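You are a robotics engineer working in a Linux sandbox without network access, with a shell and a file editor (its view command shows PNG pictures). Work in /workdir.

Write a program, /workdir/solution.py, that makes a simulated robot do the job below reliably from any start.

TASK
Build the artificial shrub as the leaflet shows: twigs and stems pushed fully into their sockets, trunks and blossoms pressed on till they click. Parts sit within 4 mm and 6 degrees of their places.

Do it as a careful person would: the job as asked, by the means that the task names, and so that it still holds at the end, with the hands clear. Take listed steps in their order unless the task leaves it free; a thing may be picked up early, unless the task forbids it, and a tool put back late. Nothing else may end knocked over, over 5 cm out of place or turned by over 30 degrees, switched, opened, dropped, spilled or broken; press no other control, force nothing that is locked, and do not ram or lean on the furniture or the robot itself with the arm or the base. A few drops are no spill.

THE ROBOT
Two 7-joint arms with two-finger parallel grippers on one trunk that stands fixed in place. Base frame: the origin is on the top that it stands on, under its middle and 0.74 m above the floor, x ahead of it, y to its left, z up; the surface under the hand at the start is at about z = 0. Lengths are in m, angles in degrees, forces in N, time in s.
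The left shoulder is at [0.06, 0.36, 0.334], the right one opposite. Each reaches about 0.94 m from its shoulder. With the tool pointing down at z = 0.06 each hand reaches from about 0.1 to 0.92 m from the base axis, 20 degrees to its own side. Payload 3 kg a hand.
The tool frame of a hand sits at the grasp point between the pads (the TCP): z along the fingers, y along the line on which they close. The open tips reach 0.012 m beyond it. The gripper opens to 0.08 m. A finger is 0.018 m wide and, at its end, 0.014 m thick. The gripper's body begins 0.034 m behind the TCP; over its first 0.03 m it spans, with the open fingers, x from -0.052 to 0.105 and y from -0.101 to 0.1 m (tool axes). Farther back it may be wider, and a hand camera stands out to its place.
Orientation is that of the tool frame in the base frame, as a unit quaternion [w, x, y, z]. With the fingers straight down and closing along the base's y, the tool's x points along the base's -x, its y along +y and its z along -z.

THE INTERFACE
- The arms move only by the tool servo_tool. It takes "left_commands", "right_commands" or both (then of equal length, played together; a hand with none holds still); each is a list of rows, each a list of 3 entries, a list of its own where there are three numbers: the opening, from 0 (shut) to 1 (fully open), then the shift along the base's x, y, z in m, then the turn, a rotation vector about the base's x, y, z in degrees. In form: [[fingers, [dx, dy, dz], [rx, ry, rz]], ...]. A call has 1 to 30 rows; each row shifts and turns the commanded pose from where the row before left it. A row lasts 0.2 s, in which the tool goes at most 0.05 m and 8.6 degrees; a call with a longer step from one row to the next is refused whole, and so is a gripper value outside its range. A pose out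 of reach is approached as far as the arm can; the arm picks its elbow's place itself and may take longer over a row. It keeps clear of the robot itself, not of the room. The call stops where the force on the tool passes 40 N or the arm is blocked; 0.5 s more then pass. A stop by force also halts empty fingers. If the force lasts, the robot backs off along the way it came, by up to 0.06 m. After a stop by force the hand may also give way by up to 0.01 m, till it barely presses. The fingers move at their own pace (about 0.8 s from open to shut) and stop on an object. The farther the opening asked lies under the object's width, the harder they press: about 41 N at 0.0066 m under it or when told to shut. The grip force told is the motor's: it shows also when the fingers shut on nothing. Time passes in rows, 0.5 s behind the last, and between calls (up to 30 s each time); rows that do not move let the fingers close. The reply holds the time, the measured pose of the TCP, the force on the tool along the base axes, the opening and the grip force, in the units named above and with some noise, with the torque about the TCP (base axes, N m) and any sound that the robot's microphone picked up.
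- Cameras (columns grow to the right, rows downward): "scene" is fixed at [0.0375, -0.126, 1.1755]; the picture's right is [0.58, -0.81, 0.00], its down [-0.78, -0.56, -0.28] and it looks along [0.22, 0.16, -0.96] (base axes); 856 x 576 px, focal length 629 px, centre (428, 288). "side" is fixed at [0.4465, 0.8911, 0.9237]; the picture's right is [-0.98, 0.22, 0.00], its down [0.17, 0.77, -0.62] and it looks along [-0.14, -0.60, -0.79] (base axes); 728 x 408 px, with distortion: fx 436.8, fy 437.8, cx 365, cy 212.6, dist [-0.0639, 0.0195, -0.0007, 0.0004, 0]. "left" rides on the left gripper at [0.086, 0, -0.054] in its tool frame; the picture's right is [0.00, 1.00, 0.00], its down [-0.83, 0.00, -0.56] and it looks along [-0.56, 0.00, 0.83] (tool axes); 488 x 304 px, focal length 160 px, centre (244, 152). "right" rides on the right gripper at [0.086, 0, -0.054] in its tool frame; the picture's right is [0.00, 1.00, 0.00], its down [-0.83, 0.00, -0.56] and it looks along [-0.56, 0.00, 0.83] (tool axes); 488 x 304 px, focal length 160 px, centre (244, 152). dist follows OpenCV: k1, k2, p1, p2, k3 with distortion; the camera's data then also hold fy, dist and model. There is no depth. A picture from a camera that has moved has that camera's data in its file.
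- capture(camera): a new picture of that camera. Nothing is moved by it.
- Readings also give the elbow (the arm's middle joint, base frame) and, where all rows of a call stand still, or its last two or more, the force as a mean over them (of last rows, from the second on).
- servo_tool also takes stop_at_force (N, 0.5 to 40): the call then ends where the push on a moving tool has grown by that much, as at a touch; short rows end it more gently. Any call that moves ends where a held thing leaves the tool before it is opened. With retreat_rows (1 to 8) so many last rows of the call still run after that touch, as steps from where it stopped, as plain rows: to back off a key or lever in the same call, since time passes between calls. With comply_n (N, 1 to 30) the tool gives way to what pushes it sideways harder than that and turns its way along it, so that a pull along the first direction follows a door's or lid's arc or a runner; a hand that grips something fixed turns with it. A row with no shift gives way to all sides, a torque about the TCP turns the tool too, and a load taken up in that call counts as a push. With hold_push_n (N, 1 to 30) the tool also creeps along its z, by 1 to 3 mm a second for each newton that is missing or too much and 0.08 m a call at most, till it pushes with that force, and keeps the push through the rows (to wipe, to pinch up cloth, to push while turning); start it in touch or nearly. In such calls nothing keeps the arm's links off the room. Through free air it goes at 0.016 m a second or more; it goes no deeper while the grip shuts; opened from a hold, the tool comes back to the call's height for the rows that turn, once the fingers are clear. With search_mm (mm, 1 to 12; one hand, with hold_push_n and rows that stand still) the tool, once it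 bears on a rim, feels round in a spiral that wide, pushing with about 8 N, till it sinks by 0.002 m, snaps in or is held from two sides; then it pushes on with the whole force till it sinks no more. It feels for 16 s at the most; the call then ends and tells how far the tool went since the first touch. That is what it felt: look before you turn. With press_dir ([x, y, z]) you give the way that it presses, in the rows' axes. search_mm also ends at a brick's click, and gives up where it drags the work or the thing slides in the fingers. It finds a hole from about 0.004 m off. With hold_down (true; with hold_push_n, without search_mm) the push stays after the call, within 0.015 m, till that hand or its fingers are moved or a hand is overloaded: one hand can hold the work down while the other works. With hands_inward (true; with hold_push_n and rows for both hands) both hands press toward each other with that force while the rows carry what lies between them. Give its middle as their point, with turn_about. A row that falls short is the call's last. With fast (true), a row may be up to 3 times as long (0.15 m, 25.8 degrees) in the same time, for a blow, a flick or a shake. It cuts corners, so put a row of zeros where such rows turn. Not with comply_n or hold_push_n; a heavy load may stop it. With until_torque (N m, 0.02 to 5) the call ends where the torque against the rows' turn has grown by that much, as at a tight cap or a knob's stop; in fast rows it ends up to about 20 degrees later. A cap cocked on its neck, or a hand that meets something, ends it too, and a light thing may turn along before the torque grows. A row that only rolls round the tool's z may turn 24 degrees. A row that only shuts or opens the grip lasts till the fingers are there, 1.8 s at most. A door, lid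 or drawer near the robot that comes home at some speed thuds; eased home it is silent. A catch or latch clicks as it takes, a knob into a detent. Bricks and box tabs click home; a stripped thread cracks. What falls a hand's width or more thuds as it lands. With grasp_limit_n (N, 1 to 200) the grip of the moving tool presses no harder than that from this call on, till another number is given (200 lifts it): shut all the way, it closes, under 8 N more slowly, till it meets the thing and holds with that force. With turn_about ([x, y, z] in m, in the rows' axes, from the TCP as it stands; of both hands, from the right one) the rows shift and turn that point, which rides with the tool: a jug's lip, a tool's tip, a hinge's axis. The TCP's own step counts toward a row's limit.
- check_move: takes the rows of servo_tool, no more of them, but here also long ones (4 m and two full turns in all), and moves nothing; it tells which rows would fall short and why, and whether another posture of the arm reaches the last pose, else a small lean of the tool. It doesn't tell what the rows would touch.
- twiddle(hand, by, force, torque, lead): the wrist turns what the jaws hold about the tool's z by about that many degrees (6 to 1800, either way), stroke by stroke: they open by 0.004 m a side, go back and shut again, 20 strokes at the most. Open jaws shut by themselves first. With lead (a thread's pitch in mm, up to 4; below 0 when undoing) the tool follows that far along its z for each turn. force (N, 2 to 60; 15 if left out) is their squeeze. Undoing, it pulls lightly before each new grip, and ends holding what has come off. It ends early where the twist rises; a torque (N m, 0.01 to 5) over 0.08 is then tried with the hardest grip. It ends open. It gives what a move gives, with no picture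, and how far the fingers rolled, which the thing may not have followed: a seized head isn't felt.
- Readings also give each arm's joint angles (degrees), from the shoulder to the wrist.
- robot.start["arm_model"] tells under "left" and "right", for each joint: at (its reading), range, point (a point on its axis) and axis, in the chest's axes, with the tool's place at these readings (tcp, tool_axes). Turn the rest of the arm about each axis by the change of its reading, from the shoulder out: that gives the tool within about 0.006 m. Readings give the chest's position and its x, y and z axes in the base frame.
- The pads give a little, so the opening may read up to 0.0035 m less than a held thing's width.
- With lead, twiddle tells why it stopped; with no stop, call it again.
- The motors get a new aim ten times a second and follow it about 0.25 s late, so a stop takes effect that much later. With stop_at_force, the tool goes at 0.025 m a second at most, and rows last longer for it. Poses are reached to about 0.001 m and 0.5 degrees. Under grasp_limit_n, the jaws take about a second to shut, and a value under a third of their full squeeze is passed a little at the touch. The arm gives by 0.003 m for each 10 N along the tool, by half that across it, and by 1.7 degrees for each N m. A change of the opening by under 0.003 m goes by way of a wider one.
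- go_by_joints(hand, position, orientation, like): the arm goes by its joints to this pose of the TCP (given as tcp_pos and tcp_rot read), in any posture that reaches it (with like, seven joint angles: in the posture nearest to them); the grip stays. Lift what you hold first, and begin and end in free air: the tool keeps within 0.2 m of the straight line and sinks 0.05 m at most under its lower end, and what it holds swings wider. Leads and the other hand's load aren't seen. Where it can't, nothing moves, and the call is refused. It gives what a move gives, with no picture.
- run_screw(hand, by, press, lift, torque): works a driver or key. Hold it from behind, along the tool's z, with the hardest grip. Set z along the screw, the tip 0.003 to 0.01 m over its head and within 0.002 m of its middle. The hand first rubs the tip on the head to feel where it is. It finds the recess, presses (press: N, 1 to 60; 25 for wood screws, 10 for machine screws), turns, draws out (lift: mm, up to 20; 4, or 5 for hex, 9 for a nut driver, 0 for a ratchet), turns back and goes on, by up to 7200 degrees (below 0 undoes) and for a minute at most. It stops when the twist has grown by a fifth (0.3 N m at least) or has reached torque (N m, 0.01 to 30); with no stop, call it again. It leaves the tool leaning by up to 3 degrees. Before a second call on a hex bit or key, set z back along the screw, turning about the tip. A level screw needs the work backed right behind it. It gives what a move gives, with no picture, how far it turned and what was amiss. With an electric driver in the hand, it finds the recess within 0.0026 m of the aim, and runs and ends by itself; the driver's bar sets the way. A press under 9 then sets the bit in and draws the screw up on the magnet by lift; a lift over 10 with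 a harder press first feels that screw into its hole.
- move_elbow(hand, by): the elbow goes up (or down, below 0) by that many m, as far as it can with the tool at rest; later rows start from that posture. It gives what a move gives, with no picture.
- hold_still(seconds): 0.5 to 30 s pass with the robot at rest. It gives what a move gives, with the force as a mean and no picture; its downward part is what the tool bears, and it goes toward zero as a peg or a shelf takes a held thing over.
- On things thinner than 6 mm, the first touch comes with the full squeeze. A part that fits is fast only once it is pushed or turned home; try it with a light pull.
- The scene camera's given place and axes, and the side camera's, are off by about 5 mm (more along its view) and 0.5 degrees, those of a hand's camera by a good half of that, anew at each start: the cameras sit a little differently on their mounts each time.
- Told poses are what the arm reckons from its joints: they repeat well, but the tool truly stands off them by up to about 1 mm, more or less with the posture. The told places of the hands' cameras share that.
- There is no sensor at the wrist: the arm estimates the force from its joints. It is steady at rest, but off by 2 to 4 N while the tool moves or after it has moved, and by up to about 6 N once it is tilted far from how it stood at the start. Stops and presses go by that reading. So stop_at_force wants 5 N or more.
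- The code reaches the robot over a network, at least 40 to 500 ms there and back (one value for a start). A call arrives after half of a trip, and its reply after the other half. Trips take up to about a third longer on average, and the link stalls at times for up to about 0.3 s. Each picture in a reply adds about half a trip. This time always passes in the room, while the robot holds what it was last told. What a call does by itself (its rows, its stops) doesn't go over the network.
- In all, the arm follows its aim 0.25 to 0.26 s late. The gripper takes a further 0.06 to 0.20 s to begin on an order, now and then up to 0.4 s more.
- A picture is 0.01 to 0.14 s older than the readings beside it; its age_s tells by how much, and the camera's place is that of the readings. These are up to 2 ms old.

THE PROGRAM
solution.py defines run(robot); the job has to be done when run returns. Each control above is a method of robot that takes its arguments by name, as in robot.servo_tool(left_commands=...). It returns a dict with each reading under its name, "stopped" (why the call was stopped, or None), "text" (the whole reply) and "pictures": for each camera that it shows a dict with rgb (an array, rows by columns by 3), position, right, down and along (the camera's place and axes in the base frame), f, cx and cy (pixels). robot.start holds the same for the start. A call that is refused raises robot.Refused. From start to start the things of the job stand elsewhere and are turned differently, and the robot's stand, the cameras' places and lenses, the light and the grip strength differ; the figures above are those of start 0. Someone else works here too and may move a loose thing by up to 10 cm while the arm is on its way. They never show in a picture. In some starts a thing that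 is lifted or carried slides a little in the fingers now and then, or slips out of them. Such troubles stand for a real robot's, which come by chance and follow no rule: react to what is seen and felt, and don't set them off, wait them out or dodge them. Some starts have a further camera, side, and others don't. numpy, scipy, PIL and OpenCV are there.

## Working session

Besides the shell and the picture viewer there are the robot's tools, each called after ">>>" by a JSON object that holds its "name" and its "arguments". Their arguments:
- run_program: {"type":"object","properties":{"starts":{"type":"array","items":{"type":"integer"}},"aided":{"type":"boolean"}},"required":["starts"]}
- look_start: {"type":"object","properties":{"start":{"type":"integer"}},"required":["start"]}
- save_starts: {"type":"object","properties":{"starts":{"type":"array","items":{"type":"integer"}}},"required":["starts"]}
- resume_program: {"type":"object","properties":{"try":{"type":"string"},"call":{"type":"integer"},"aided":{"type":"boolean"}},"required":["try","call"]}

Start 0 reads:
clock: 0.0
left_tcp_pos: [0.5925, 0.2788, 0.3333]
left_tcp_rot: [0.0, 0.0, 1.0, 0.0]
left_contact_force: [0.0, 0.0, 0.0]
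left_wrist_torque: [0.0, 0.0, 0.0]
left_grip_width: 0.0799
left_gripper_force: 0.1
left_joint angles: [5.9, -1.5, 2.7, 120.2, 0.1, 61.3, 8.6]
left_elbow: [0.133, 0.3481, 0.6519]
right_tcp_pos: [0.5991, -0.1782, 0.3157]
right_tcp_rot: [0.0, 0.0, 1.0, 0.0]
right_contact_force: [0.0, 0.0, 0.0]
right_wrist_torque: [0.0, 0.0, 0.0]
right_grip_width: 0.0799
right_gripper_force: 0.0
right_joint angles: [13.8, 4.5, 4.9, 115.4, -0.5, 60.1, 19.0]
right_elbow: [0.1619, -0.328, 0.6429]
chest position: [0.0, -0.0001, 0.3341]
chest axes: [[1.0, 0.0, 0.0], [0.0, 1.0, 0.0], [0.0, 0.0, 1.0]]
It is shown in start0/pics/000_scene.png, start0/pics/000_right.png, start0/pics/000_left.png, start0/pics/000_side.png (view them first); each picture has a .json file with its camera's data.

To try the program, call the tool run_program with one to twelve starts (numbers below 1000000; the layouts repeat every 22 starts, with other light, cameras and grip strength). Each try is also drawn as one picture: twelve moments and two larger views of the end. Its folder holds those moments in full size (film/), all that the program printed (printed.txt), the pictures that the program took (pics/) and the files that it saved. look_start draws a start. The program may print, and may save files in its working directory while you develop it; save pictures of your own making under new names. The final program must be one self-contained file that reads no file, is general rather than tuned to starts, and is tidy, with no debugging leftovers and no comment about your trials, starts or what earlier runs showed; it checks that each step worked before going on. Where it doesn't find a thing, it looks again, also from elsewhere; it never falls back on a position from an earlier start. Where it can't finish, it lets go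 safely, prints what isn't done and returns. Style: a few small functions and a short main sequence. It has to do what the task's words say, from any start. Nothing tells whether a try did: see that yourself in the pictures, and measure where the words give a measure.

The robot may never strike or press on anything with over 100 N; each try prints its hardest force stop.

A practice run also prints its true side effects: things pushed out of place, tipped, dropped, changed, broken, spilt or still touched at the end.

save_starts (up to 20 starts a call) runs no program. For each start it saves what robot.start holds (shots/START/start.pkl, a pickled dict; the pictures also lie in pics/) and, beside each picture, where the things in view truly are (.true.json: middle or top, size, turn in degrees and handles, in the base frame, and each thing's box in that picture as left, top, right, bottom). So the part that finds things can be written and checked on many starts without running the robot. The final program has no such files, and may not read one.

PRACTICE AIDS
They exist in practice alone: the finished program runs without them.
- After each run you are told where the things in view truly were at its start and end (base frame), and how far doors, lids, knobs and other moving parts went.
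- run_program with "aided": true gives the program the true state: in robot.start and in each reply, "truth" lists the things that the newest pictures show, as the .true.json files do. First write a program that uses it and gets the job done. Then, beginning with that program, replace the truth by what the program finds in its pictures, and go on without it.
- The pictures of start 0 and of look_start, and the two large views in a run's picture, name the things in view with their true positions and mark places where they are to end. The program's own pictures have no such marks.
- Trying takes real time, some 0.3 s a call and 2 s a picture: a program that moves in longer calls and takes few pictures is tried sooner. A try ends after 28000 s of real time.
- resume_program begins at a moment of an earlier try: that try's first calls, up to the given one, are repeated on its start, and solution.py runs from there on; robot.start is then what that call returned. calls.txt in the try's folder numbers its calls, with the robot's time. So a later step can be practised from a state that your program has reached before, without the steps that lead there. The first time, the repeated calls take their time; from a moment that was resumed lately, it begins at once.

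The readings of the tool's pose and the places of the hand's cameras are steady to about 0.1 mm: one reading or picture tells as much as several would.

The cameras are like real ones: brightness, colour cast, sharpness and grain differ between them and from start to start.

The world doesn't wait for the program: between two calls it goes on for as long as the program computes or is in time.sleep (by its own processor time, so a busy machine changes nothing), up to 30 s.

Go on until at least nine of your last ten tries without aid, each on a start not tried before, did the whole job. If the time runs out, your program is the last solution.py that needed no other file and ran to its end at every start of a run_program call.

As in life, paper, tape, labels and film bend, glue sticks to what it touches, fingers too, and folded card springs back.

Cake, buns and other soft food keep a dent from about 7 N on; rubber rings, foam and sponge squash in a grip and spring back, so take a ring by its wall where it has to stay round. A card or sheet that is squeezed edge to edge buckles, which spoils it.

```bash
cd /workdir; ls -laR . | head -50; for f in start0/pics/*.json; do echo $f; cat $f; echo; done; nproc; free -g; python3 -V
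```

```text
.:
total 16
drwxr-xr-x  4 agent agent 4096 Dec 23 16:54 .
drwxr-xr-x 22 root  root  4096 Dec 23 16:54 ..
drwxr-xr-x  2 agent agent 4096 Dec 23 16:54 pics
drwxr-xr-x  3 agent agent 4096 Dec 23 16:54 start0

./pics:
total 8
drwxr-xr-x 2 agent agent 4096 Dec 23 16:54 .
drwxr-xr-x 4 agent agent 4096 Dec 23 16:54 ..

./start0:
total 12
drwxr-xr-x 3 agent agent 4096 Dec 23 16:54 .
drwxr-xr-x 4 agent agent 4096 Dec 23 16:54 ..
drwxr-xr-x 2 agent agent 4096 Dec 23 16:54 pics

./start0/pics:
total 1532
drwxr-xr-x 2 agent agent   4096 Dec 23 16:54 .
drwxr-xr-x 3 agent agent   4096 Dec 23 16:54 ..
-rw-r--r-- 1 agent agent    197 Jan  1  1970 000_left.json
-rw-r--r-- 1 agent agent 198189 Jan  1  1970 000_left.png
-rw-r--r-- 1 agent agent    194 Jan  1  1970 000_right.json
-rw-r--r-- 1 agent agent 177399 Jan  1  1970 000_right.png
-rw-r--r-- 1 agent agent    197 Jan  1  1970 000_scene.json
-rw-r--r-- 1 agent agent 673845 Jan  1  1970 000_scene.png
-rw-r--r-- 1 agent agent    277 Jan  1  1970 000_side.json
-rw-r--r-- 1 agent agent 483980 Jan  1  1970 000_side.png
start0/pics/000_left.json
{"position": [0.5064, 0.2786, 0.3872], "right": [0.0012, 1.0, -0.0008], "down": [0.8267, -0.0004, 0.5626], "along": [0.5626, -0.0014, -0.8267], "f": 160.5, "cx": 244.0, "cy": 152.0, "age_s": 0.044}
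start0/pics/000_right.json
{"position": [0.5131, -0.1777, 0.3691], "right": [0.0008, 1.0, -0.0014], "down": [0.8268, 0.0, 0.5625], "along": [0.5625, -0.0016, -0.8268], "f": 160.5, "cx": 244.0, "cy": 152.0, "age_s": 0.021}
start0/pics/000_scene.json
{"position": [0.0375, -0.126, 1.1755], "right": [0.582, -0.8132, 0.0], "down": [-0.7818, -0.5595, -0.2751], "along": [0.2237, 0.1601, -0.9614], "f": 629.1, "cx": 428.0, "cy": 288.0, "age_s": 0.089}
start0/pics/000_side.json
{"position": [0.4465, 0.8911, 0.9237], "right": [-0.9753, 0.2208, 0.0], "down": [0.1738, 0.7677, -0.6168], "along": [-0.1361, -0.6015, -0.7872], "f": 436.8, "cx": 365.0, "cy": 212.6, "fy": 437.8, "dist": [-0.0639, 0.0195, -0.0007, 0.0004, 0], "model": "radial", "age_s": 0.056}
2
               total        used        free      shared  buff/cache   available
Mem:               3           0           3           0           0           3
Swap:              0           0           0
Python 3.13.15
```

View /workdir/start0/pics/000_scene.png

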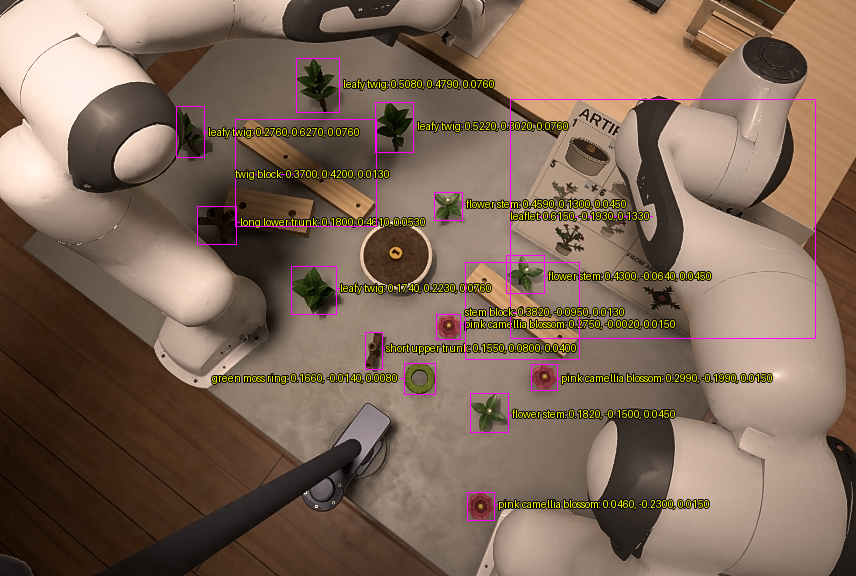

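View /workdir/start0/pics/000_right.png

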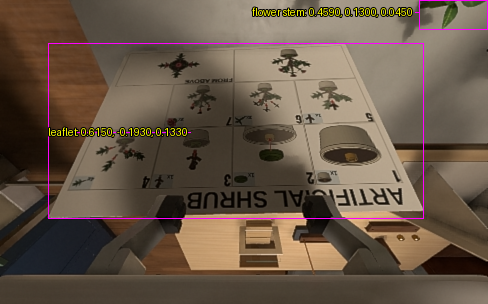

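View /workdir/start0/pics/000_left.png

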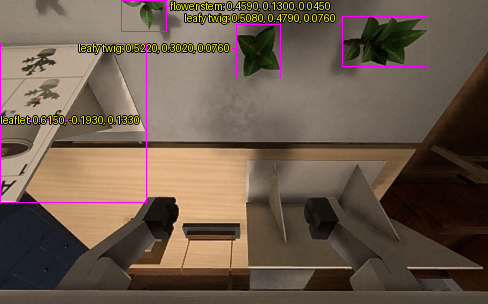

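View /workdir/start0/pics/000_side.png

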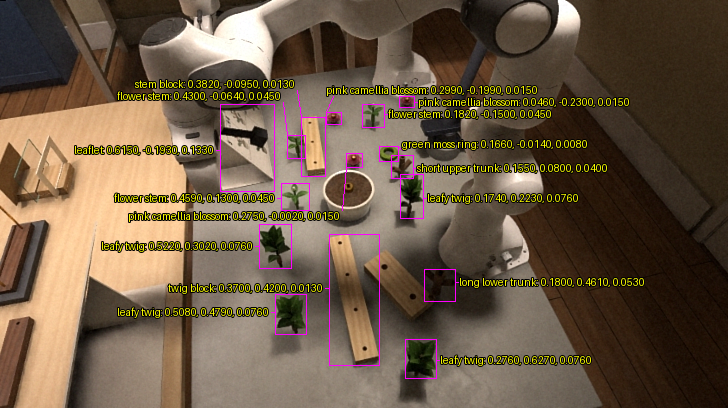

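>>> {"name": "save_starts", "arguments": {"starts": [0,1,2,3,4,5,6,7,8,9,10,11,12,13,14,15,16,17,18,19]}}

```text
shots/0: start.pkl, pics/000_scene.true.json, pics/000_right.true.json, pics/000_left.true.json, pics/000_side.true.json
shots/1: start.pkl, pics/000_scene.true.json, pics/000_right.true.json, pics/000_left.true.json, pics/000_side.true.json
shots/2: start.pkl, pics/000_scene.true.json, pics/000_right.true.json, pics/000_left.true.json, pics/000_side.true.json
shots/3: start.pkl, pics/000_scene.true.json, pics/000_right.true.json, pics/000_left.true.json, pics/000_side.true.json
shots/4: start.pkl, pics/000_scene.true.json, pics/000_right.true.json, pics/000_left.true.json, pics/000_side.true.json
shots/5: start.pkl, pics/000_scene.true.json, pics/000_right.true.json, pics/000_left.true.json, pics/000_side.true.json
shots/6: start.pkl, pics/000_scene.true.json, pics/000_right.true.json, pics/000_left.true.json, pics/000_side.true.json
shots/7: start.pkl, pics/000_scene.true.json, pics/000_right.true.json, pics/000_left.true.json, pics/000_side.true.json
shots/8: start.pkl, pics/000_scene.true.json, pics/000_right.true.json, pics/000_left.true.json, pics/000_side.true.json
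shots/9: start.pkl, pics/000_scene.true.json, pics/000_right.true.json, pics/000_left.true.json, pics/000_side.true.json
shots/10: start.pkl, pics/000_scene.true.json, pics/000_right.true.json, pics/000_left.true.json, pics/000_side.true.json
shots/11: start.pkl, pics/000_scene.true.json, pics/000_right.true.json, pics/000_left.true.json, pics/000_side.true.json
shots/12: start.pkl, pics/000_scene.true.json, pics/000_right.true.json, pics/000_left.true.json, pics/000_side.true.json
shots/13: start.pkl, pics/000_scene.true.json, pics/000_right.true.json, pics/000_left.true.json, pics/000_side.true.json
shots/14: start.pkl, pics/000_scene.true.json, pics/000_right.true.json, pics/000_left.true.json, pics/000_side.true.json
shots/15: start.pkl, pics/000_scene.true.json, pics/000_right.true.json, pics/000_left.true.json, pics/000_side.true.json
shots/16: start.pkl, pics/000_scene.true.json, pics/000_right.true.json, pics/000_left.true.json, pics/000_side.true.json
shots/17: start.pkl, pics/000_scene.true.json, pics/000_right.true.json, pics/000_left.true.json, pics/000_side.true.json
shots/18: start.pkl, pics/000_scene.true.json, pics/000_right.true.json, pics/000_left.true.json, pics/000_side.true.json
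shots/19: start.pkl, pics/000_scene.true.json, pics/000_right.true.json, pics/000_left.true.json, pics/000_side.true.json
```

```bash
cd /workdir; ls shots/0 shots/0/pics; for c in scene right left side; do echo == $c; cat shots/0/pics/000_$c.true.json; echo; done; python3 -c "
import pickle
d=pickle.load(open('shots/0/start.pkl','rb'))
for k,v in d.items():
    if k=='pictures':
        for c,p in v.items(): print(c,{a:(b.shape if hasattr(b,'shape') and a=='rgb' else b) for a,b in p.items()})
    else: print(k,v)
"; pip list 2>/dev/null
```

```text
shots/0:
pics
start.pkl

shots/0/pics:
000_left.json
000_left.png
000_left.true.json
000_right.json
000_right.png
000_right.true.json
000_scene.json
000_scene.png
000_scene.true.json
000_side.json
000_side.png
000_side.true.json
== scene
{"time_s": 0.0, "things": [{"name": "green moss ring", "centre": [0.166, -0.014, 0.008], "size": [0.054, 0.054, 0.016], "yaw": -78.0, "tilt": 0, "foot_top_z": [0.0, 0.016], "box": [404, 363, 435, 394]}, {"name": "leafy twig", "centre": [0.276, 0.627, 0.076], "size": [0.075, 0.077, 0.152], "yaw": 117.0, "tilt": 0, "foot_top_z": [0.0, 0.152], "box": [176, 106, 204, 157]}, {"name": "leafy twig", "centre": [0.508, 0.479, 0.076], "size": [0.075, 0.077, 0.152], "yaw": -49.0, "tilt": 0, "foot_top_z": [0.0, 0.152], "box": [296, 58, 339, 112]}, {"name": "leafy twig", "centre": [0.174, 0.223, 0.076], "size": [0.075, 0.077, 0.152], "yaw": -148.0, "tilt": 0, "foot_top_z": [0.0, 0.152], "box": [291, 266, 336, 314]}, {"name": "leafy twig", "centre": [0.522, 0.302, 0.076], "size": [0.075, 0.077, 0.152], "yaw": -122.0, "tilt": 0, "foot_top_z": [0.0, 0.152], "box": [375, 102, 413, 152]}, {"name": "flower stem", "centre": [0.459, 0.13, 0.045], "size": [0.07, 0.068, 0.089], "yaw": -5.0, "tilt": 0, "foot_top_z":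 [0.0, 0.089], "box": [434, 192, 462, 220]}, {"name": "flower stem", "centre": [0.43, -0.064, 0.045], "size": [0.07, 0.068, 0.089], "yaw": -137.0, "tilt": 0, "foot_top_z": [0.0, 0.089], "box": [506, 255, 544, 293]}, {"name": "flower stem", "centre": [0.182, -0.15, 0.045], "size": [0.07, 0.068, 0.089], "yaw": -169.0, "tilt": 0, "foot_top_z": [0.0, 0.089], "box": [470, 393, 508, 432]}, {"name": "long lower trunk", "centre": [0.18, 0.461, 0.053], "size": [0.077, 0.072, 0.106], "yaw": -130.0, "tilt": 0, "foot_top_z": [0.0, 0.106], "box": [197, 206, 236, 244]}, {"name": "short upper trunk", "centre": [0.155, 0.08, 0.04], "size": [0.069, 0.021, 0.08], "yaw": 21.0, "tilt": 0, "foot_top_z": [0.0, 0.08], "box": [365, 332, 382, 369]}, {"name": "pink camellia blossom", "centre": [0.275, -0.002, 0.015], "size": [0.046, 0.046, 0.029], "yaw": -133.0, "tilt": 0, "foot_top_z": [0.0, 0.029], "box": [436, 314, 460, 339]}, {"name": "pink camellia blossom", "centre": [0.299, -0.199, 0.015], "size": [0.046, 0.046, 0.029], "yaw": 135.0, "tilt": 0, "foot_top_z": [0.0, 0.029], "box": [531, 364, 557, 390]}, {"name": "pink camellia blossom", "centre": [0.046, -0.23, 0.015], "size": [0.046, 0.046, 0.029], "yaw": 132.0, "tilt": 0, "foot_top_z": [0.0, 0.029], "box": [467, 492, 494, 520]}, {"name": "leaflet", "centre": [0.615, -0.193, 0.133], "size": [0.42, 0.193, 0.265], "yaw": -88.0, "tilt": 0, "foot_top_z": [0.0, 0.265], "box": [510, 99, 815, 338]}, {"name": "stem block", "centre": [0.382, -0.095, 0.013], "size": [0.23, 0.05, 0.026], "yaw": -93.0, "tilt": 0, "foot_top_z": [0.0, 0.026], "box": [465, 262, 579, 359]}, {"name": "twig block", "centre": [0.37, 0.42, 0.013], "size": [0.32, 0.05, 0.026], "yaw": -90.0, "tilt": 0, "foot_top_z": [0.0, 0.026], "box": [235, 119, 376, 226]}]}
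== right
{"time_s": 0.0, "things": [{"name": "green moss ring", "centre": [0.166, -0.014, 0.008], "size": [0.054, 0.054, 0.016], "yaw": -78.0, "tilt": 0, "foot_top_z": [0.0, 0.016]}, {"name": "leafy twig", "centre": [0.276, 0.627, 0.076], "size": [0.075, 0.077, 0.152], "yaw": 117.0, "tilt": 0, "foot_top_z": [0.0, 0.152]}, {"name": "leafy twig", "centre": [0.508, 0.479, 0.076], "size": [0.075, 0.077, 0.152], "yaw": -49.0, "tilt": 0, "foot_top_z": [0.0, 0.152]}, {"name": "leafy twig", "centre": [0.174, 0.223, 0.076], "size": [0.075, 0.077, 0.152], "yaw": -148.0, "tilt": 0, "foot_top_z": [0.0, 0.152]}, {"name": "leafy twig", "centre": [0.522, 0.302, 0.076], "size": [0.075, 0.077, 0.152], "yaw": -122.0, "tilt": 0, "foot_top_z": [0.0, 0.152]}, {"name": "flower stem", "centre": [0.459, 0.13, 0.045], "size": [0.07, 0.068, 0.089], "yaw": -5.0, "tilt": 0, "foot_top_z": [0.0, 0.089], "box": [419, 0, 487, 29]}, {"name": "flower stem", "centre": [0.43, -0.064, 0.045], "size": [0.07, 0.068, 0.089], "yaw": -137.0, "tilt": 0, "foot_top_z": [0.0, 0.089]}, {"name": "flower stem", "centre": [0.182, -0.15, 0.045], "size": [0.07, 0.068, 0.089], "yaw": -169.0, "tilt": 0, "foot_top_z": [0.0, 0.089]}, {"name": "long lower trunk", "centre": [0.18, 0.461, 0.053], "size": [0.077, 0.072, 0.106], "yaw": -130.0, "tilt": 0, "foot_top_z": [0.0, 0.106]}, {"name": "short upper trunk", "centre": [0.155, 0.08, 0.04], "size": [0.069, 0.021, 0.08], "yaw": 21.0, "tilt": 0, "foot_top_z": [0.0, 0.08]}, {"name": "pink camellia blossom", "centre": [0.275, -0.002, 0.015], "size": [0.046, 0.046, 0.029], "yaw": -133.0, "tilt": 0, "foot_top_z": [0.0, 0.029]}, {"name": "pink camellia blossom", "centre": [0.299, -0.199, 0.015], "size": [0.046, 0.046, 0.029], "yaw": 135.0, "tilt": 0, "foot_top_z": [0.0, 0.029]}, {"name":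 "pink camellia blossom", "centre": [0.046, -0.23, 0.015], "size": [0.046, 0.046, 0.029], "yaw": 132.0, "tilt": 0, "foot_top_z": [0.0, 0.029]}, {"name": "leaflet", "centre": [0.615, -0.193, 0.133], "size": [0.42, 0.193, 0.265], "yaw": -88.0, "tilt": 0, "foot_top_z": [0.0, 0.265], "box": [48, 43, 423, 218]}, {"name": "stem block", "centre": [0.382, -0.095, 0.013], "size": [0.23, 0.05, 0.026], "yaw": -93.0, "tilt": 0, "foot_top_z": [0.0, 0.026]}, {"name": "twig block", "centre": [0.37, 0.42, 0.013], "size": [0.32, 0.05, 0.026], "yaw": -90.0, "tilt": 0, "foot_top_z": [0.0, 0.026]}]}
== left
{"time_s": 0.0, "things": [{"name": "green moss ring", "centre": [0.166, -0.014, 0.008], "size": [0.054, 0.054, 0.016], "yaw": -78.0, "tilt": 0, "foot_top_z": [0.0, 0.016]}, {"name": "leafy twig", "centre": [0.276, 0.627, 0.076], "size": [0.075, 0.077, 0.152], "yaw": 117.0, "tilt": 0, "foot_top_z": [0.0, 0.152]}, {"name": "leafy twig", "centre": [0.508, 0.479, 0.076], "size": [0.075, 0.077, 0.152], "yaw": -49.0, "tilt": 0, "foot_top_z": [0.0, 0.152], "box": [342, 16, 427, 66]}, {"name": "leafy twig", "centre": [0.174, 0.223, 0.076], "size": [0.075, 0.077, 0.152], "yaw": -148.0, "tilt": 0, "foot_top_z": [0.0, 0.152]}, {"name": "leafy twig", "centre": [0.522, 0.302, 0.076], "size": [0.075, 0.077, 0.152], "yaw": -122.0, "tilt": 0, "foot_top_z": [0.0, 0.152], "box": [236, 24, 280, 77]}, {"name": "flower stem", "centre": [0.459, 0.13, 0.045], "size": [0.07, 0.068, 0.089], "yaw": -5.0, "tilt": 0, "foot_top_z": [0.0, 0.089], "box": [121, 0, 166, 31]}, {"name": "flower stem", "centre": [0.43, -0.064, 0.045], "size": [0.07, 0.068, 0.089], "yaw": -137.0, "tilt": 0, "foot_top_z": [0.0, 0.089]}, {"name": "flower stem", "centre": [0.182, -0.15, 0.045], "size": [0.07, 0.068, 0.089], "yaw": -169.0, "tilt":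 0, "foot_top_z": [0.0, 0.089]}, {"name": "long lower trunk", "centre": [0.18, 0.461, 0.053], "size": [0.077, 0.072, 0.106], "yaw": -130.0, "tilt": 0, "foot_top_z": [0.0, 0.106]}, {"name": "short upper trunk", "centre": [0.155, 0.08, 0.04], "size": [0.069, 0.021, 0.08], "yaw": 21.0, "tilt": 0, "foot_top_z": [0.0, 0.08]}, {"name": "pink camellia blossom", "centre": [0.275, -0.002, 0.015], "size": [0.046, 0.046, 0.029], "yaw": -133.0, "tilt": 0, "foot_top_z": [0.0, 0.029]}, {"name": "pink camellia blossom", "centre": [0.299, -0.199, 0.015], "size": [0.046, 0.046, 0.029], "yaw": 135.0, "tilt": 0, "foot_top_z": [0.0, 0.029]}, {"name": "pink camellia blossom", "centre": [0.046, -0.23, 0.015], "size": [0.046, 0.046, 0.029], "yaw": 132.0, "tilt": 0, "foot_top_z": [0.0, 0.029]}, {"name": "leaflet", "centre": [0.615, -0.193, 0.133], "size": [0.42, 0.193, 0.265], "yaw": -88.0, "tilt": 0, "foot_top_z": [0.0, 0.265], "box": [0, 43, 146, 202]}, {"name": "stem block", "centre": [0.382, -0.095, 0.013], "size": [0.23, 0.05, 0.026], "yaw": -93.0, "tilt": 0, "foot_top_z": [0.0, 0.026]}, {"name": "twig block", "centre": [0.37, 0.42, 0.013], "size": [0.32, 0.05, 0.026], "yaw": -90.0, "tilt": 0, "foot_top_z": [0.0, 0.026]}]}
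== side
{"time_s": 0.0, "things": [{"name": "green moss ring", "centre": [0.166, -0.014, 0.008], "size": [0.054, 0.054, 0.016], "yaw": -78.0, "tilt": 0, "foot_top_z": [0.0, 0.016], "box": [379, 146, 398, 161]}, {"name": "leafy twig", "centre": [0.276, 0.627, 0.076], "size": [0.075, 0.077, 0.152], "yaw": 117.0, "tilt": 0, "foot_top_z": [0.0, 0.152], "box": [405, 339, 436, 378]}, {"name": "leafy twig", "centre": [0.508, 0.479, 0.076], "size": [0.075, 0.077, 0.152], "yaw": -49.0, "tilt": 0, "foot_top_z": [0.0, 0.152], "box": [275, 294, 306, 334]}, {"name": "leafy twig", "centre": [0.174, 0.223, 0.076], "size": [0.075, 0.077, 0.152], "yaw": -148.0, "tilt": 0, "foot_top_z": [0.0, 0.152], "box": [400, 174, 423, 218]}, {"name": "leafy twig", "centre": [0.522, 0.302, 0.076], "size": [0.075, 0.077, 0.152], "yaw": -122.0, "tilt": 0, "foot_top_z": [0.0, 0.152], "box": [259, 224, 291, 268]}, {"name": "flower stem", "centre": [0.459, 0.13, 0.045], "size": [0.07, 0.068, 0.089], "yaw": -5.0, "tilt": 0, "foot_top_z": [0.0, 0.089], "box": [281, 183, 309, 210]}, {"name": "flower stem", "centre": [0.43, -0.064, 0.045], "size": [0.07, 0.068, 0.089], "yaw": -137.0, "tilt": 0, "foot_top_z": [0.0, 0.089], "box": [287, 135, 305, 158]}, {"name": "flower stem", "centre": [0.182, -0.15, 0.045], "size": [0.07, 0.068, 0.089], "yaw": -169.0, "tilt": 0, "foot_top_z": [0.0, 0.089], "box": [362, 104, 384, 127]}, {"name": "long lower trunk", "centre": [0.18, 0.461, 0.053], "size": [0.077, 0.072, 0.106], "yaw": -130.0, "tilt": 0, "foot_top_z": [0.0, 0.106], "box": [424, 269, 455, 301]}, {"name": "short upper trunk", "centre": [0.155, 0.08, 0.04], "size": [0.069, 0.021, 0.08], "yaw": 21.0, "tilt": 0, "foot_top_z": [0.0, 0.08], "box": [391, 155, 413, 178]}, {"name": "pink camellia blossom", "centre": [0.275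, -0.002, 0.015], "size": [0.046, 0.046, 0.029], "yaw": -133.0, "tilt": 0, "foot_top_z": [0.0, 0.029], "box": [346, 153, 362, 167]}, {"name": "pink camellia blossom", "centre": [0.299, -0.199, 0.015], "size": [0.046, 0.046, 0.029], "yaw": 135.0, "tilt": 0, "foot_top_z": [0.0, 0.029], "box": [326, 112, 341, 124]}, {"name": "pink camellia blossom", "centre": [0.046, -0.23, 0.015], "size": [0.046, 0.046, 0.029], "yaw": 132.0, "tilt": 0, "foot_top_z": [0.0, 0.029], "box": [399, 96, 414, 107]}, {"name": "leaflet", "centre": [0.615, -0.193, 0.133], "size": [0.42, 0.193, 0.265], "yaw": -88.0, "tilt": 0, "foot_top_z": [0.0, 0.265], "box": [220, 104, 274, 191]}, {"name": "stem block", "centre": [0.382, -0.095, 0.013], "size": [0.23, 0.05, 0.026], "yaw": -93.0, "tilt": 0, "foot_top_z": [0.0, 0.026], "box": [301, 117, 325, 176]}, {"name": "twig block", "centre": [0.37, 0.42, 0.013], "size": [0.32, 0.05, 0.026], "yaw": -90.0, "tilt": 0, "foot_top_z": [0.0, 0.026], "box": [329, 234, 379, 365]}]}
stopped None
text clock: 0.0
left_tcp_pos: [0.5925, 0.2788, 0.3333]
left_tcp_rot: [0.0, 0.0, 1.0, 0.0]
left_contact_force: [0.0, 0.0, 0.0]
left_wrist_torque: [0.0, 0.0, 0.0]
left_grip_width: 0.0799
left_gripper_force: 0.1
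left_joint angles: [5.9, -1.5, 2.7, 120.2, 0.1, 61.3, 8.6]
left_elbow: [0.133, 0.3481, 0.6519]
right_tcp_pos: [0.5991, -0.1782, 0.3157]
right_tcp_rot: [0.0, 0.0, 1.0, 0.0]
right_contact_force: [0.0, 0.0, 0.0]
right_wrist_torque: [0.0, 0.0, 0.0]
right_grip_width: 0.0799
right_gripper_force: 0.0
right_joint angles: [13.8, 4.5, 4.9, 115.4, -0.5, 60.1, 19.0]
right_elbow: [0.1619, -0.328, 0.6429]
chest position: [0.0, -0.0001, 0.3341]
chest axes: [[1.0, 0.0, 0.0], [0.0, 1.0, 0.0], [0.0, 0.0, 1.0]]
clock 0.0
left_tcp_pos [0.5925, 0.2788, 0.3333]
left_tcp_rot [0.0, 0.0, 1.0, 0.0]
left_contact_force [0.0, 0.0, 0.0]
left_wrist_torque [0.0, 0.0, 0.0]
left_grip_width 0.0799
left_gripper_force 0.1
left_joint angles [5.9, -1.5, 2.7, 120.2, 0.1, 61.3, 8.6]
left_elbow [0.133, 0.3481, 0.6519]
right_tcp_pos [0.5991, -0.1782, 0.3157]
right_tcp_rot [0.0, 0.0, 1.0, 0.0]
right_contact_force [0.0, 0.0, 0.0]
right_wrist_torque [0.0, 0.0, 0.0]
right_grip_width 0.0799
right_gripper_force 0.0
right_joint angles [13.8, 4.5, 4.9, 115.4, -0.5, 60.1, 19.0]
right_elbow [0.1619, -0.328, 0.6429]
chest position [0.0, -0.0001, 0.3341]
chest axes [[1.0, 0.0, 0.0], [0.0, 1.0, 0.0], [0.0, 0.0, 1.0]]
scene {'position': array([ 0.0375, -0.126 ,  1.1755]), 'right': array([ 0.582 , -0.8132,  0.    ]), 'down': array([-0.7818, -0.5595, -0.2751]), 'along': array([ 0.2237,  0.1601, -0.9614]), 'f': 629.1, 'cx': 428.0, 'cy': 288.0, 'age_s': 0.089, 'rgb': (576, 856, 3)}
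right {'position': array([ 0.5131, -0.1777,  0.3691]), 'right': array([ 8.0e-04,  1.0e+00, -1.4e-03]), 'down': array([0.8268, 0.    , 0.5625]), 'along': array([ 0.5625, -0.0016, -0.8268]), 'f': 160.5, 'cx': 244.0, 'cy': 152.0, 'age_s': 0.021, 'rgb': (304, 488, 3)}
left {'position': array([0.5064, 0.2786, 0.3872]), 'right': array([ 1.2e-03,  1.0e+00, -8.0e-04]), 'down': array([ 8.267e-01, -4.000e-04,  5.626e-01]), 'along': array([ 0.5626, -0.0014, -0.8267]), 'f': 160.5, 'cx': 244.0, 'cy': 152.0, 'age_s': 0.044, 'rgb': (304, 488, 3)}
side {'position': array([0.4465, 0.8911, 0.9237]), 'right': array([-0.9753,  0.2208,  0.    ]), 'down': array([ 0.1738,  0.7677, -0.6168]), 'along': array([-0.1361, -0.6015, -0.7872]), 'f': 436.8, 'cx': 365.0, 'cy': 212.6, 'fy': 437.8, 'dist': array([-0.0639,  0.0195, -0.0007,  0.0004,  0.    ]), 'model': 'radial', 'age_s': 0.056, 'rgb': (408, 728, 3)}
arm_model {'left': {'at': [5.93, -1.54, 2.71, 120.19, 0.05, 61.31, 8.61], 'range': [[-164.0, 164.0], [-99.0, 99.0], [-164.0, 164.0], [6.0, 174.0], [-164.0, 164.0], [-33.0, 179.0], [-209.0, 119.0]], 'point': [[0.06, 0.36, 0.0], [0.06, 0.36, 0.0], [0.0515, 0.3609, 0.3159], [0.1331, 0.3485, 0.3181], [0.5054, 0.292, 0.2064], [0.5054, 0.292, 0.2064], [0.5924, 0.2789, 0.0995]], 'axis': [[0.0, 0.0, -1.0], [0.1033, 0.9946, 0.0], [0.0268, -0.0028, -0.9996], [0.1503, 0.9886, 0.0013], [-0.8677, 0.1313, 0.4795], [0.1498, 0.9887, 0.0005], [-0.0007, -0.0004, 1.0]], 'slides': [False, False, False, False, False, False, False], 'tcp': [0.5925, 0.2789, -0.0005], 'tool_axes': [[-1.0, 0.0002, -0.0007], [0.0002, 1.0, 0.0004], [0.0007, 0.0004, -1.0]]}, 'right': {'at': [13.83, 4.5, 4.93, 115.42, -0.48, 60.09, 18.99], 'range': [[-164.0, 164.0], [-99.0, 99.0], [-164.0, 164.0], [6.0, 174.0], [-164.0, 164.0], [-33.0, 179.0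], [-209.0, 119.0]], 'point': [[0.06, -0.36, 0.0], [0.06, -0.36, 0.0], [0.0841, -0.3541, 0.3151], [0.1619, -0.3276, 0.3086], [0.5158, -0.2066, 0.1887], [0.5158, -0.2066, 0.1887], [0.5991, -0.178, 0.0817]], 'axis': [[0.0, 0.0, 1.0], [-0.239, 0.971, 0.0], [0.0761, 0.0187, 0.9969], [-0.3214, 0.9469, 0.0067], [0.8198, 0.2818, -0.4985], [-0.3253, 0.9456, -0.0005], [0.0003, -0.0004, -1.0]], 'slides': [False, False, False, False, False, False, False], 'tcp': [0.5991, -0.1781, -0.0183], 'tool_axes': [[-1.0, 0.0001, -0.0003], [0.0001, 1.0, -0.0004], [0.0003, -0.0004, -1.0]]}}
```

>>> {"name": "save_starts", "arguments": {"starts": [20,21]}}

```text
shots/20: start.pkl, pics/000_scene.true.json, pics/000_right.true.json, pics/000_left.true.json, pics/000_side.true.json
shots/21: start.pkl, pics/000_scene.true.json, pics/000_right.true.json, pics/000_left.true.json, pics/000_side.true.json
```

```bash
cd /workdir; mkdir -p tmp; python3 -c "
import numpy, scipy, cv2, PIL; print(numpy.__version__, scipy.__version__, cv2.__version__, PIL.__version__)
import json,pickle
from collections import Counter
for s in range(22):
    t=json.load(open(f'shots/{s}/pics/000_scene.true.json'))['things']
    d=pickle.load(open(f'shots/{s}/start.pkl','rb'))
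    print(s, list(d['pictures']), dict(Counter(x['name'] for x in t)))
"; python3 -c "import matplotlib" ; python3 -c "import torch"; python3 -c "import sklearn"; python3 -c "import mujoco"; which gcc g++ cc; python3 -c "import numba"
```

```text
2.3.5 1.16.1 4.12.0 12.3.0
0 ['scene', 'right', 'left', 'side'] {'green moss ring': 1, 'leafy twig': 4, 'flower stem': 3, 'long lower trunk': 1, 'short upper trunk': 1, 'pink camellia blossom': 3, 'leaflet': 1, 'stem block': 1, 'twig block': 1}
1 ['scene', 'right', 'left', 'side'] {'green moss ring': 1, 'leafy twig': 4, 'flower stem': 3, 'long lower trunk': 1, 'short upper trunk': 1, 'pink camellia blossom': 3, 'leaflet': 1, 'stem block': 1, 'twig block': 1}
2 ['scene', 'right', 'left', 'side'] {'green moss ring': 1, 'leafy twig': 4, 'flower stem': 3, 'long lower trunk': 1, 'short upper trunk': 1, 'pink camellia blossom': 3, 'stem block': 1, 'weighted white planter': 1, 'leaflet': 1}
3 ['scene', 'right', 'left', 'side'] {'green moss ring': 1, 'leafy twig': 4, 'flower stem': 3, 'long lower trunk': 1, 'short upper trunk': 1, 'pink camellia blossom': 3, 'leaflet': 1, 'stem block': 1, 'weighted white planter': 1}
4 ['scene', 'right', 'left', 'side'] {'green moss ring': 1, 'leafy twig': 4, 'flower stem': 3, 'long lower trunk': 1, 'short upper trunk': 1, 'pink camellia blossom': 3, 'leaflet': 2, 'stem block': 1}
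5 ['scene', 'right', 'left', 'side'] {'green moss ring': 1, 'leafy twig': 4, 'flower stem': 3, 'long lower trunk': 1, 'short upper trunk': 1, 'pink camellia blossom': 3, 'leaflet': 1, 'stem block': 1}
6 ['scene', 'right', 'left', 'side'] {'green moss ring': 1, 'leafy twig': 4, 'flower stem': 3, 'long lower trunk': 1, 'short upper trunk': 1, 'pink camellia blossom': 3, 'twig block': 1, 'weighted white planter': 1, 'leaflet': 1}
7 ['scene', 'right', 'left', 'side'] {'green moss ring': 1, 'leafy twig': 4, 'flower stem': 3, 'long lower trunk': 1, 'short upper trunk': 1, 'pink camellia blossom': 3, 'leaflet': 2, 'twig block': 1}
8 ['scene', 'right', 'left', 'side'] {'green moss ring': 1, 'leafy twig': 4, 'flower stem': 3, 'long lower trunk': 1, 'short upper trunk': 1, 'pink camellia blossom': 3, 'leaflet': 1, 'weighted white planter': 1, 'stem block': 1}
9 ['scene', 'right', 'left', 'side'] {'green moss ring': 1, 'leafy twig': 4, 'flower stem': 3, 'long lower trunk': 1, 'short upper trunk': 1, 'pink camellia blossom': 3, 'weighted white planter': 1, 'leaflet': 1, 'stem block': 1}
10 ['scene', 'right', 'left', 'side'] {'green moss ring': 1, 'leafy twig': 4, 'flower stem': 3, 'long lower trunk': 1, 'short upper trunk': 1, 'pink camellia blossom': 3, 'leaflet': 1, 'twig block': 1, 'stem block': 1}
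11 ['scene', 'right', 'left', 'side'] {'green moss ring': 1, 'leafy twig': 4, 'flower stem': 3, 'long lower trunk': 1, 'short upper trunk': 1, 'pink camellia blossom': 3, 'leaflet': 1, 'weighted white planter': 1, 'twig block': 1}
12 ['scene', 'right', 'left', 'side'] {'green moss ring': 1, 'leafy twig': 4, 'flower stem': 3, 'long lower trunk': 1, 'short upper trunk': 1, 'pink camellia blossom': 3, 'leaflet': 1, 'stem block': 1, 'weighted white planter': 1}
13 ['scene', 'right', 'left', 'side'] {'green moss ring': 1, 'leafy twig': 4, 'flower stem': 3, 'long lower trunk': 1, 'short upper trunk': 1, 'pink camellia blossom': 3, 'leaflet': 1, 'stem block': 1, 'weighted white planter': 1}
14 ['scene', 'right', 'left', 'side'] {'green moss ring': 1, 'leafy twig': 4, 'flower stem': 3, 'long lower trunk': 1, 'short upper trunk': 1, 'pink camellia blossom': 3, 'leaflet': 1, 'twig block': 1, 'stem block': 1}
15 ['scene', 'right', 'left', 'side'] {'green moss ring': 1, 'leafy twig': 4, 'flower stem': 3, 'long lower trunk': 1, 'short upper trunk': 1, 'pink camellia blossom': 3, 'leaflet': 1, 'stem block': 1, 'weighted white planter': 1}
16 ['scene', 'right', 'left', 'side'] {'green moss ring': 1, 'leafy twig': 4, 'flower stem': 3, 'long lower trunk': 1, 'short upper trunk': 1, 'pink camellia blossom': 3, 'leaflet': 1, 'stem block': 1, 'twig block': 1}
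17 ['scene', 'right', 'left', 'side'] {'green moss ring': 1, 'leafy twig': 4, 'flower stem': 3, 'long lower trunk': 1, 'short upper trunk': 1, 'pink camellia blossom': 3, 'leaflet': 1, 'twig block': 1, 'stem block': 1}
18 ['scene', 'right', 'left', 'side'] {'green moss ring': 1, 'leafy twig': 4, 'flower stem': 3, 'long lower trunk': 1, 'short upper trunk': 1, 'pink camellia blossom': 3, 'leaflet': 1, 'stem block': 1, 'twig block': 1}
19 ['scene', 'right', 'left', 'side'] {'green moss ring': 1, 'leafy twig': 4, 'flower stem': 3, 'long lower trunk': 1, 'short upper trunk': 1, 'pink camellia blossom': 3, 'leaflet': 1, 'weighted white planter': 1, 'twig block': 1}
20 ['scene', 'right', 'left', 'side'] {'green moss ring': 1, 'leafy twig': 4, 'flower stem': 3, 'long lower trunk': 1, 'short upper trunk': 1, 'pink camellia blossom': 3, 'leaflet': 1, 'stem block': 1, 'weighted white planter': 1}
21 ['scene', 'right', 'left', 'side'] {'green moss ring': 1, 'leafy twig': 4, 'flower stem': 3, 'long lower trunk': 1, 'short upper trunk': 1, 'pink camellia blossom': 3, 'leaflet': 1, 'weighted white planter': 1, 'twig block': 1}Traceback (most recent call last):
  File "<string>", line 1, in <module>
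    import matplotlib
ModuleNotFoundError: No module named 'matplotlib'
Traceback (most recent call last):
  File "<string>", line 1, in <module>
    import torch
ModuleNotFoundError: No module named 'torch'
Traceback (most recent call last):
  File "<string>", line 1, in <module>
    import sklearn
ModuleNotFoundError: No module named 'sklearn'
which: no gcc in (/usr/local/sbin:/usr/local/bin:/usr/sbin:/usr/bin:/sbin:/bin)
which: no g++ in (/usr/local/sbin:/usr/local/bin:/usr/sbin:/usr/bin:/sbin:/bin)
which: no cc in (/usr/local/sbin:/usr/local/bin:/usr/sbin:/usr/bin:/sbin:/bin)
Traceback (most recent call last):
  File "<string>", line 1, in <module>
    import numba
ModuleNotFoundError: No module named 'numba'
```

```bash
cd /workdir; python3 -c "
import cv2,pickle
d=pickle.load(open('shots/0/start.pkl','rb'))
im=d['pictures']['scene']['rgb'][:,:,::-1]
cv2.imwrite('tmp/a.png',cv2.resize(im[40:540,150:750],None,fx=2.5,fy=2.5,interpolation=cv2.INTER_CUBIC))
im=d['pictures']['right']['rgb'][:,:,::-1]
cv2.imwrite('tmp/b.png',cv2.resize(im[::-1,::-1],None,fx=3,fy=3,interpolation=cv2.INTER_CUBIC))
"
```

```text
(no output)
```

View /workdir/tmp/a.png

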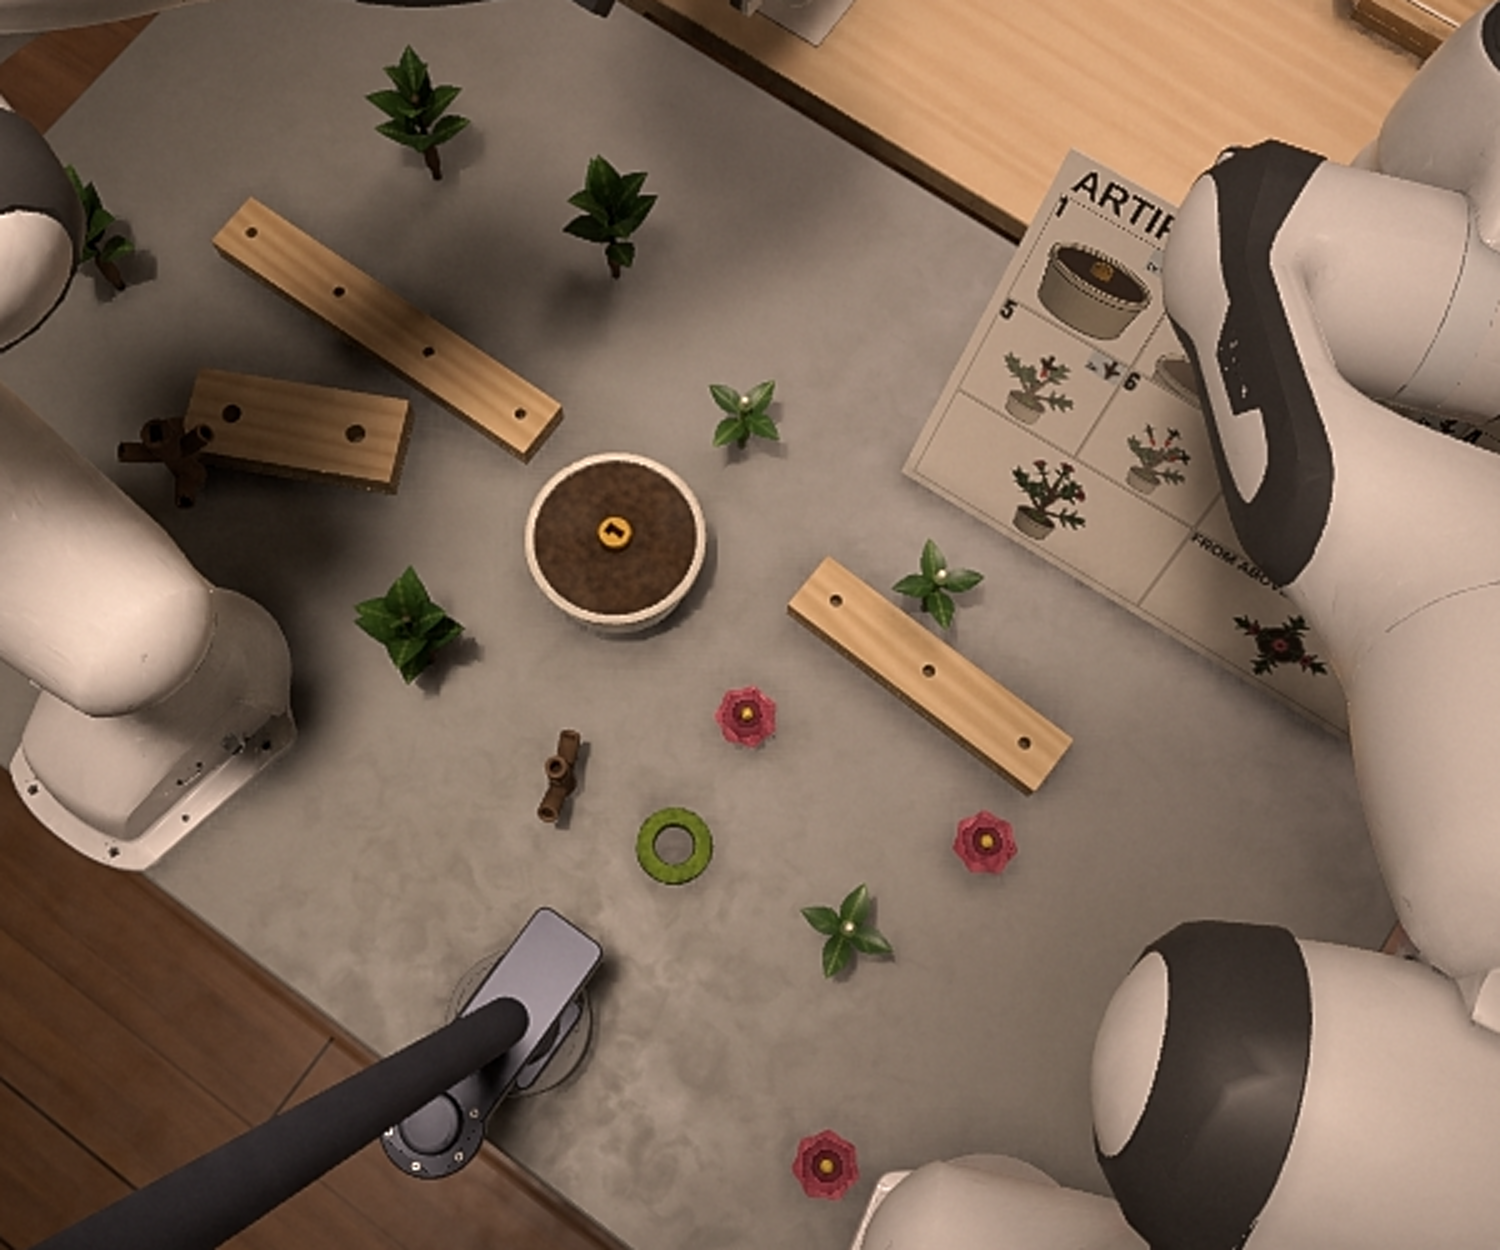

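View /workdir/tmp/b.png

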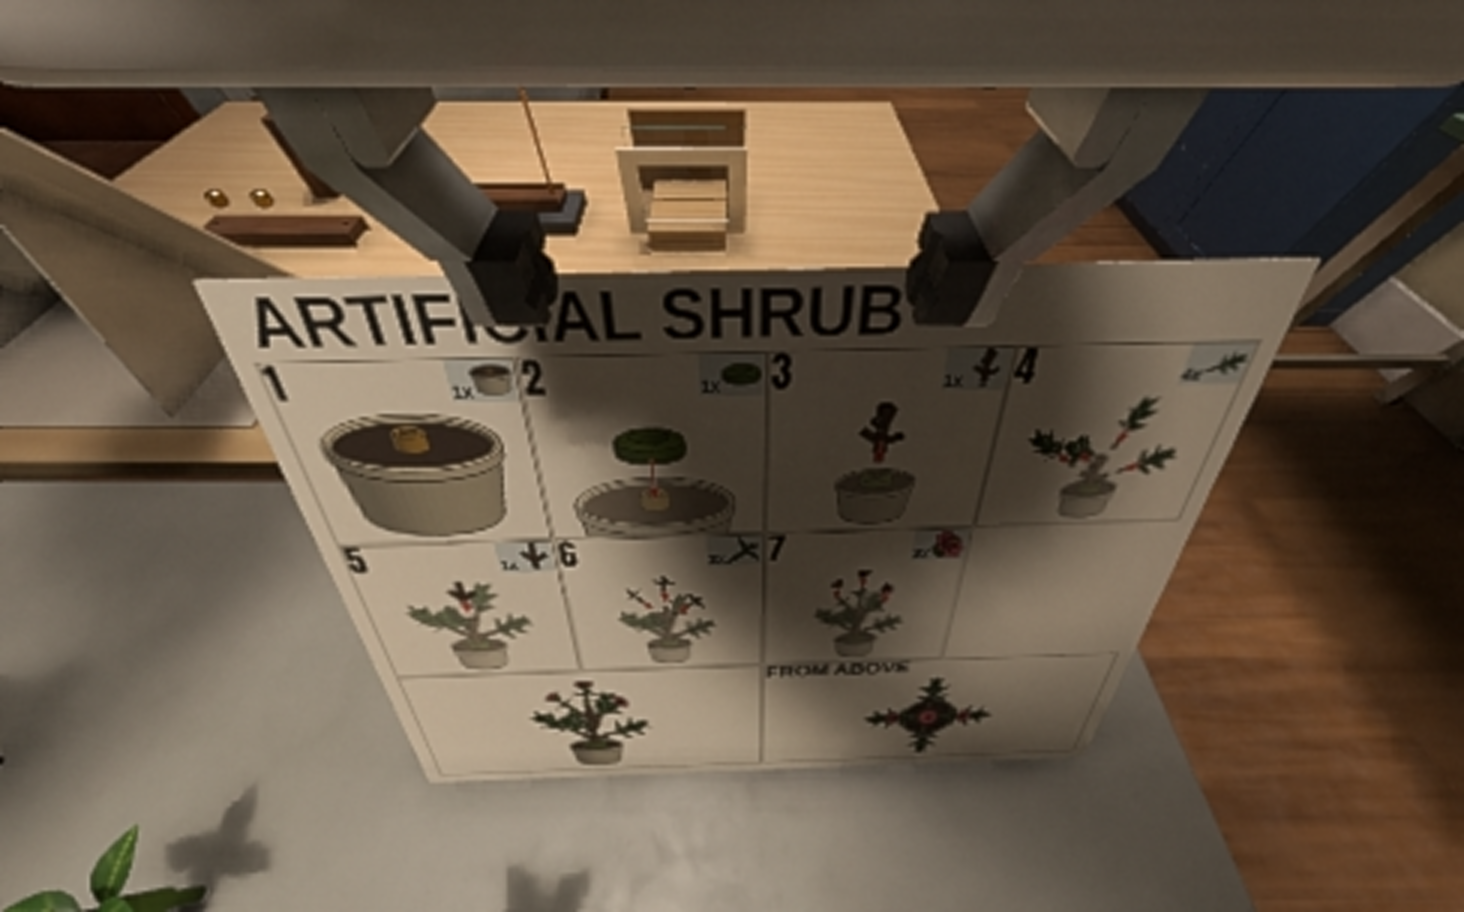

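```bash
cd /workdir; python3 -c "
import cv2,pickle,numpy as np
for k in range(4):
    ims=[]
    for s in range(k*6,k*6+6):
        if s>=22: ims.append(np.zeros((576,856,3),np.uint8)); continue
        d=pickle.load(open(f'shots/{s}/start.pkl','rb'))
        im=d['pictures']['scene']['rgb'][:,:,::-1].copy()
        im=cv2.resize(im,(856,576))
        cv2.putText(im,str(s),(10,30),0,1,(0,255,255),2)
        ims.append(im)
    cv2.imwrite(f'tmp/m{k}.png',np.vstack([np.hstack(ims[i:i+2]) for i in (0,2,4)]))
"
```

```text
(no output)
```

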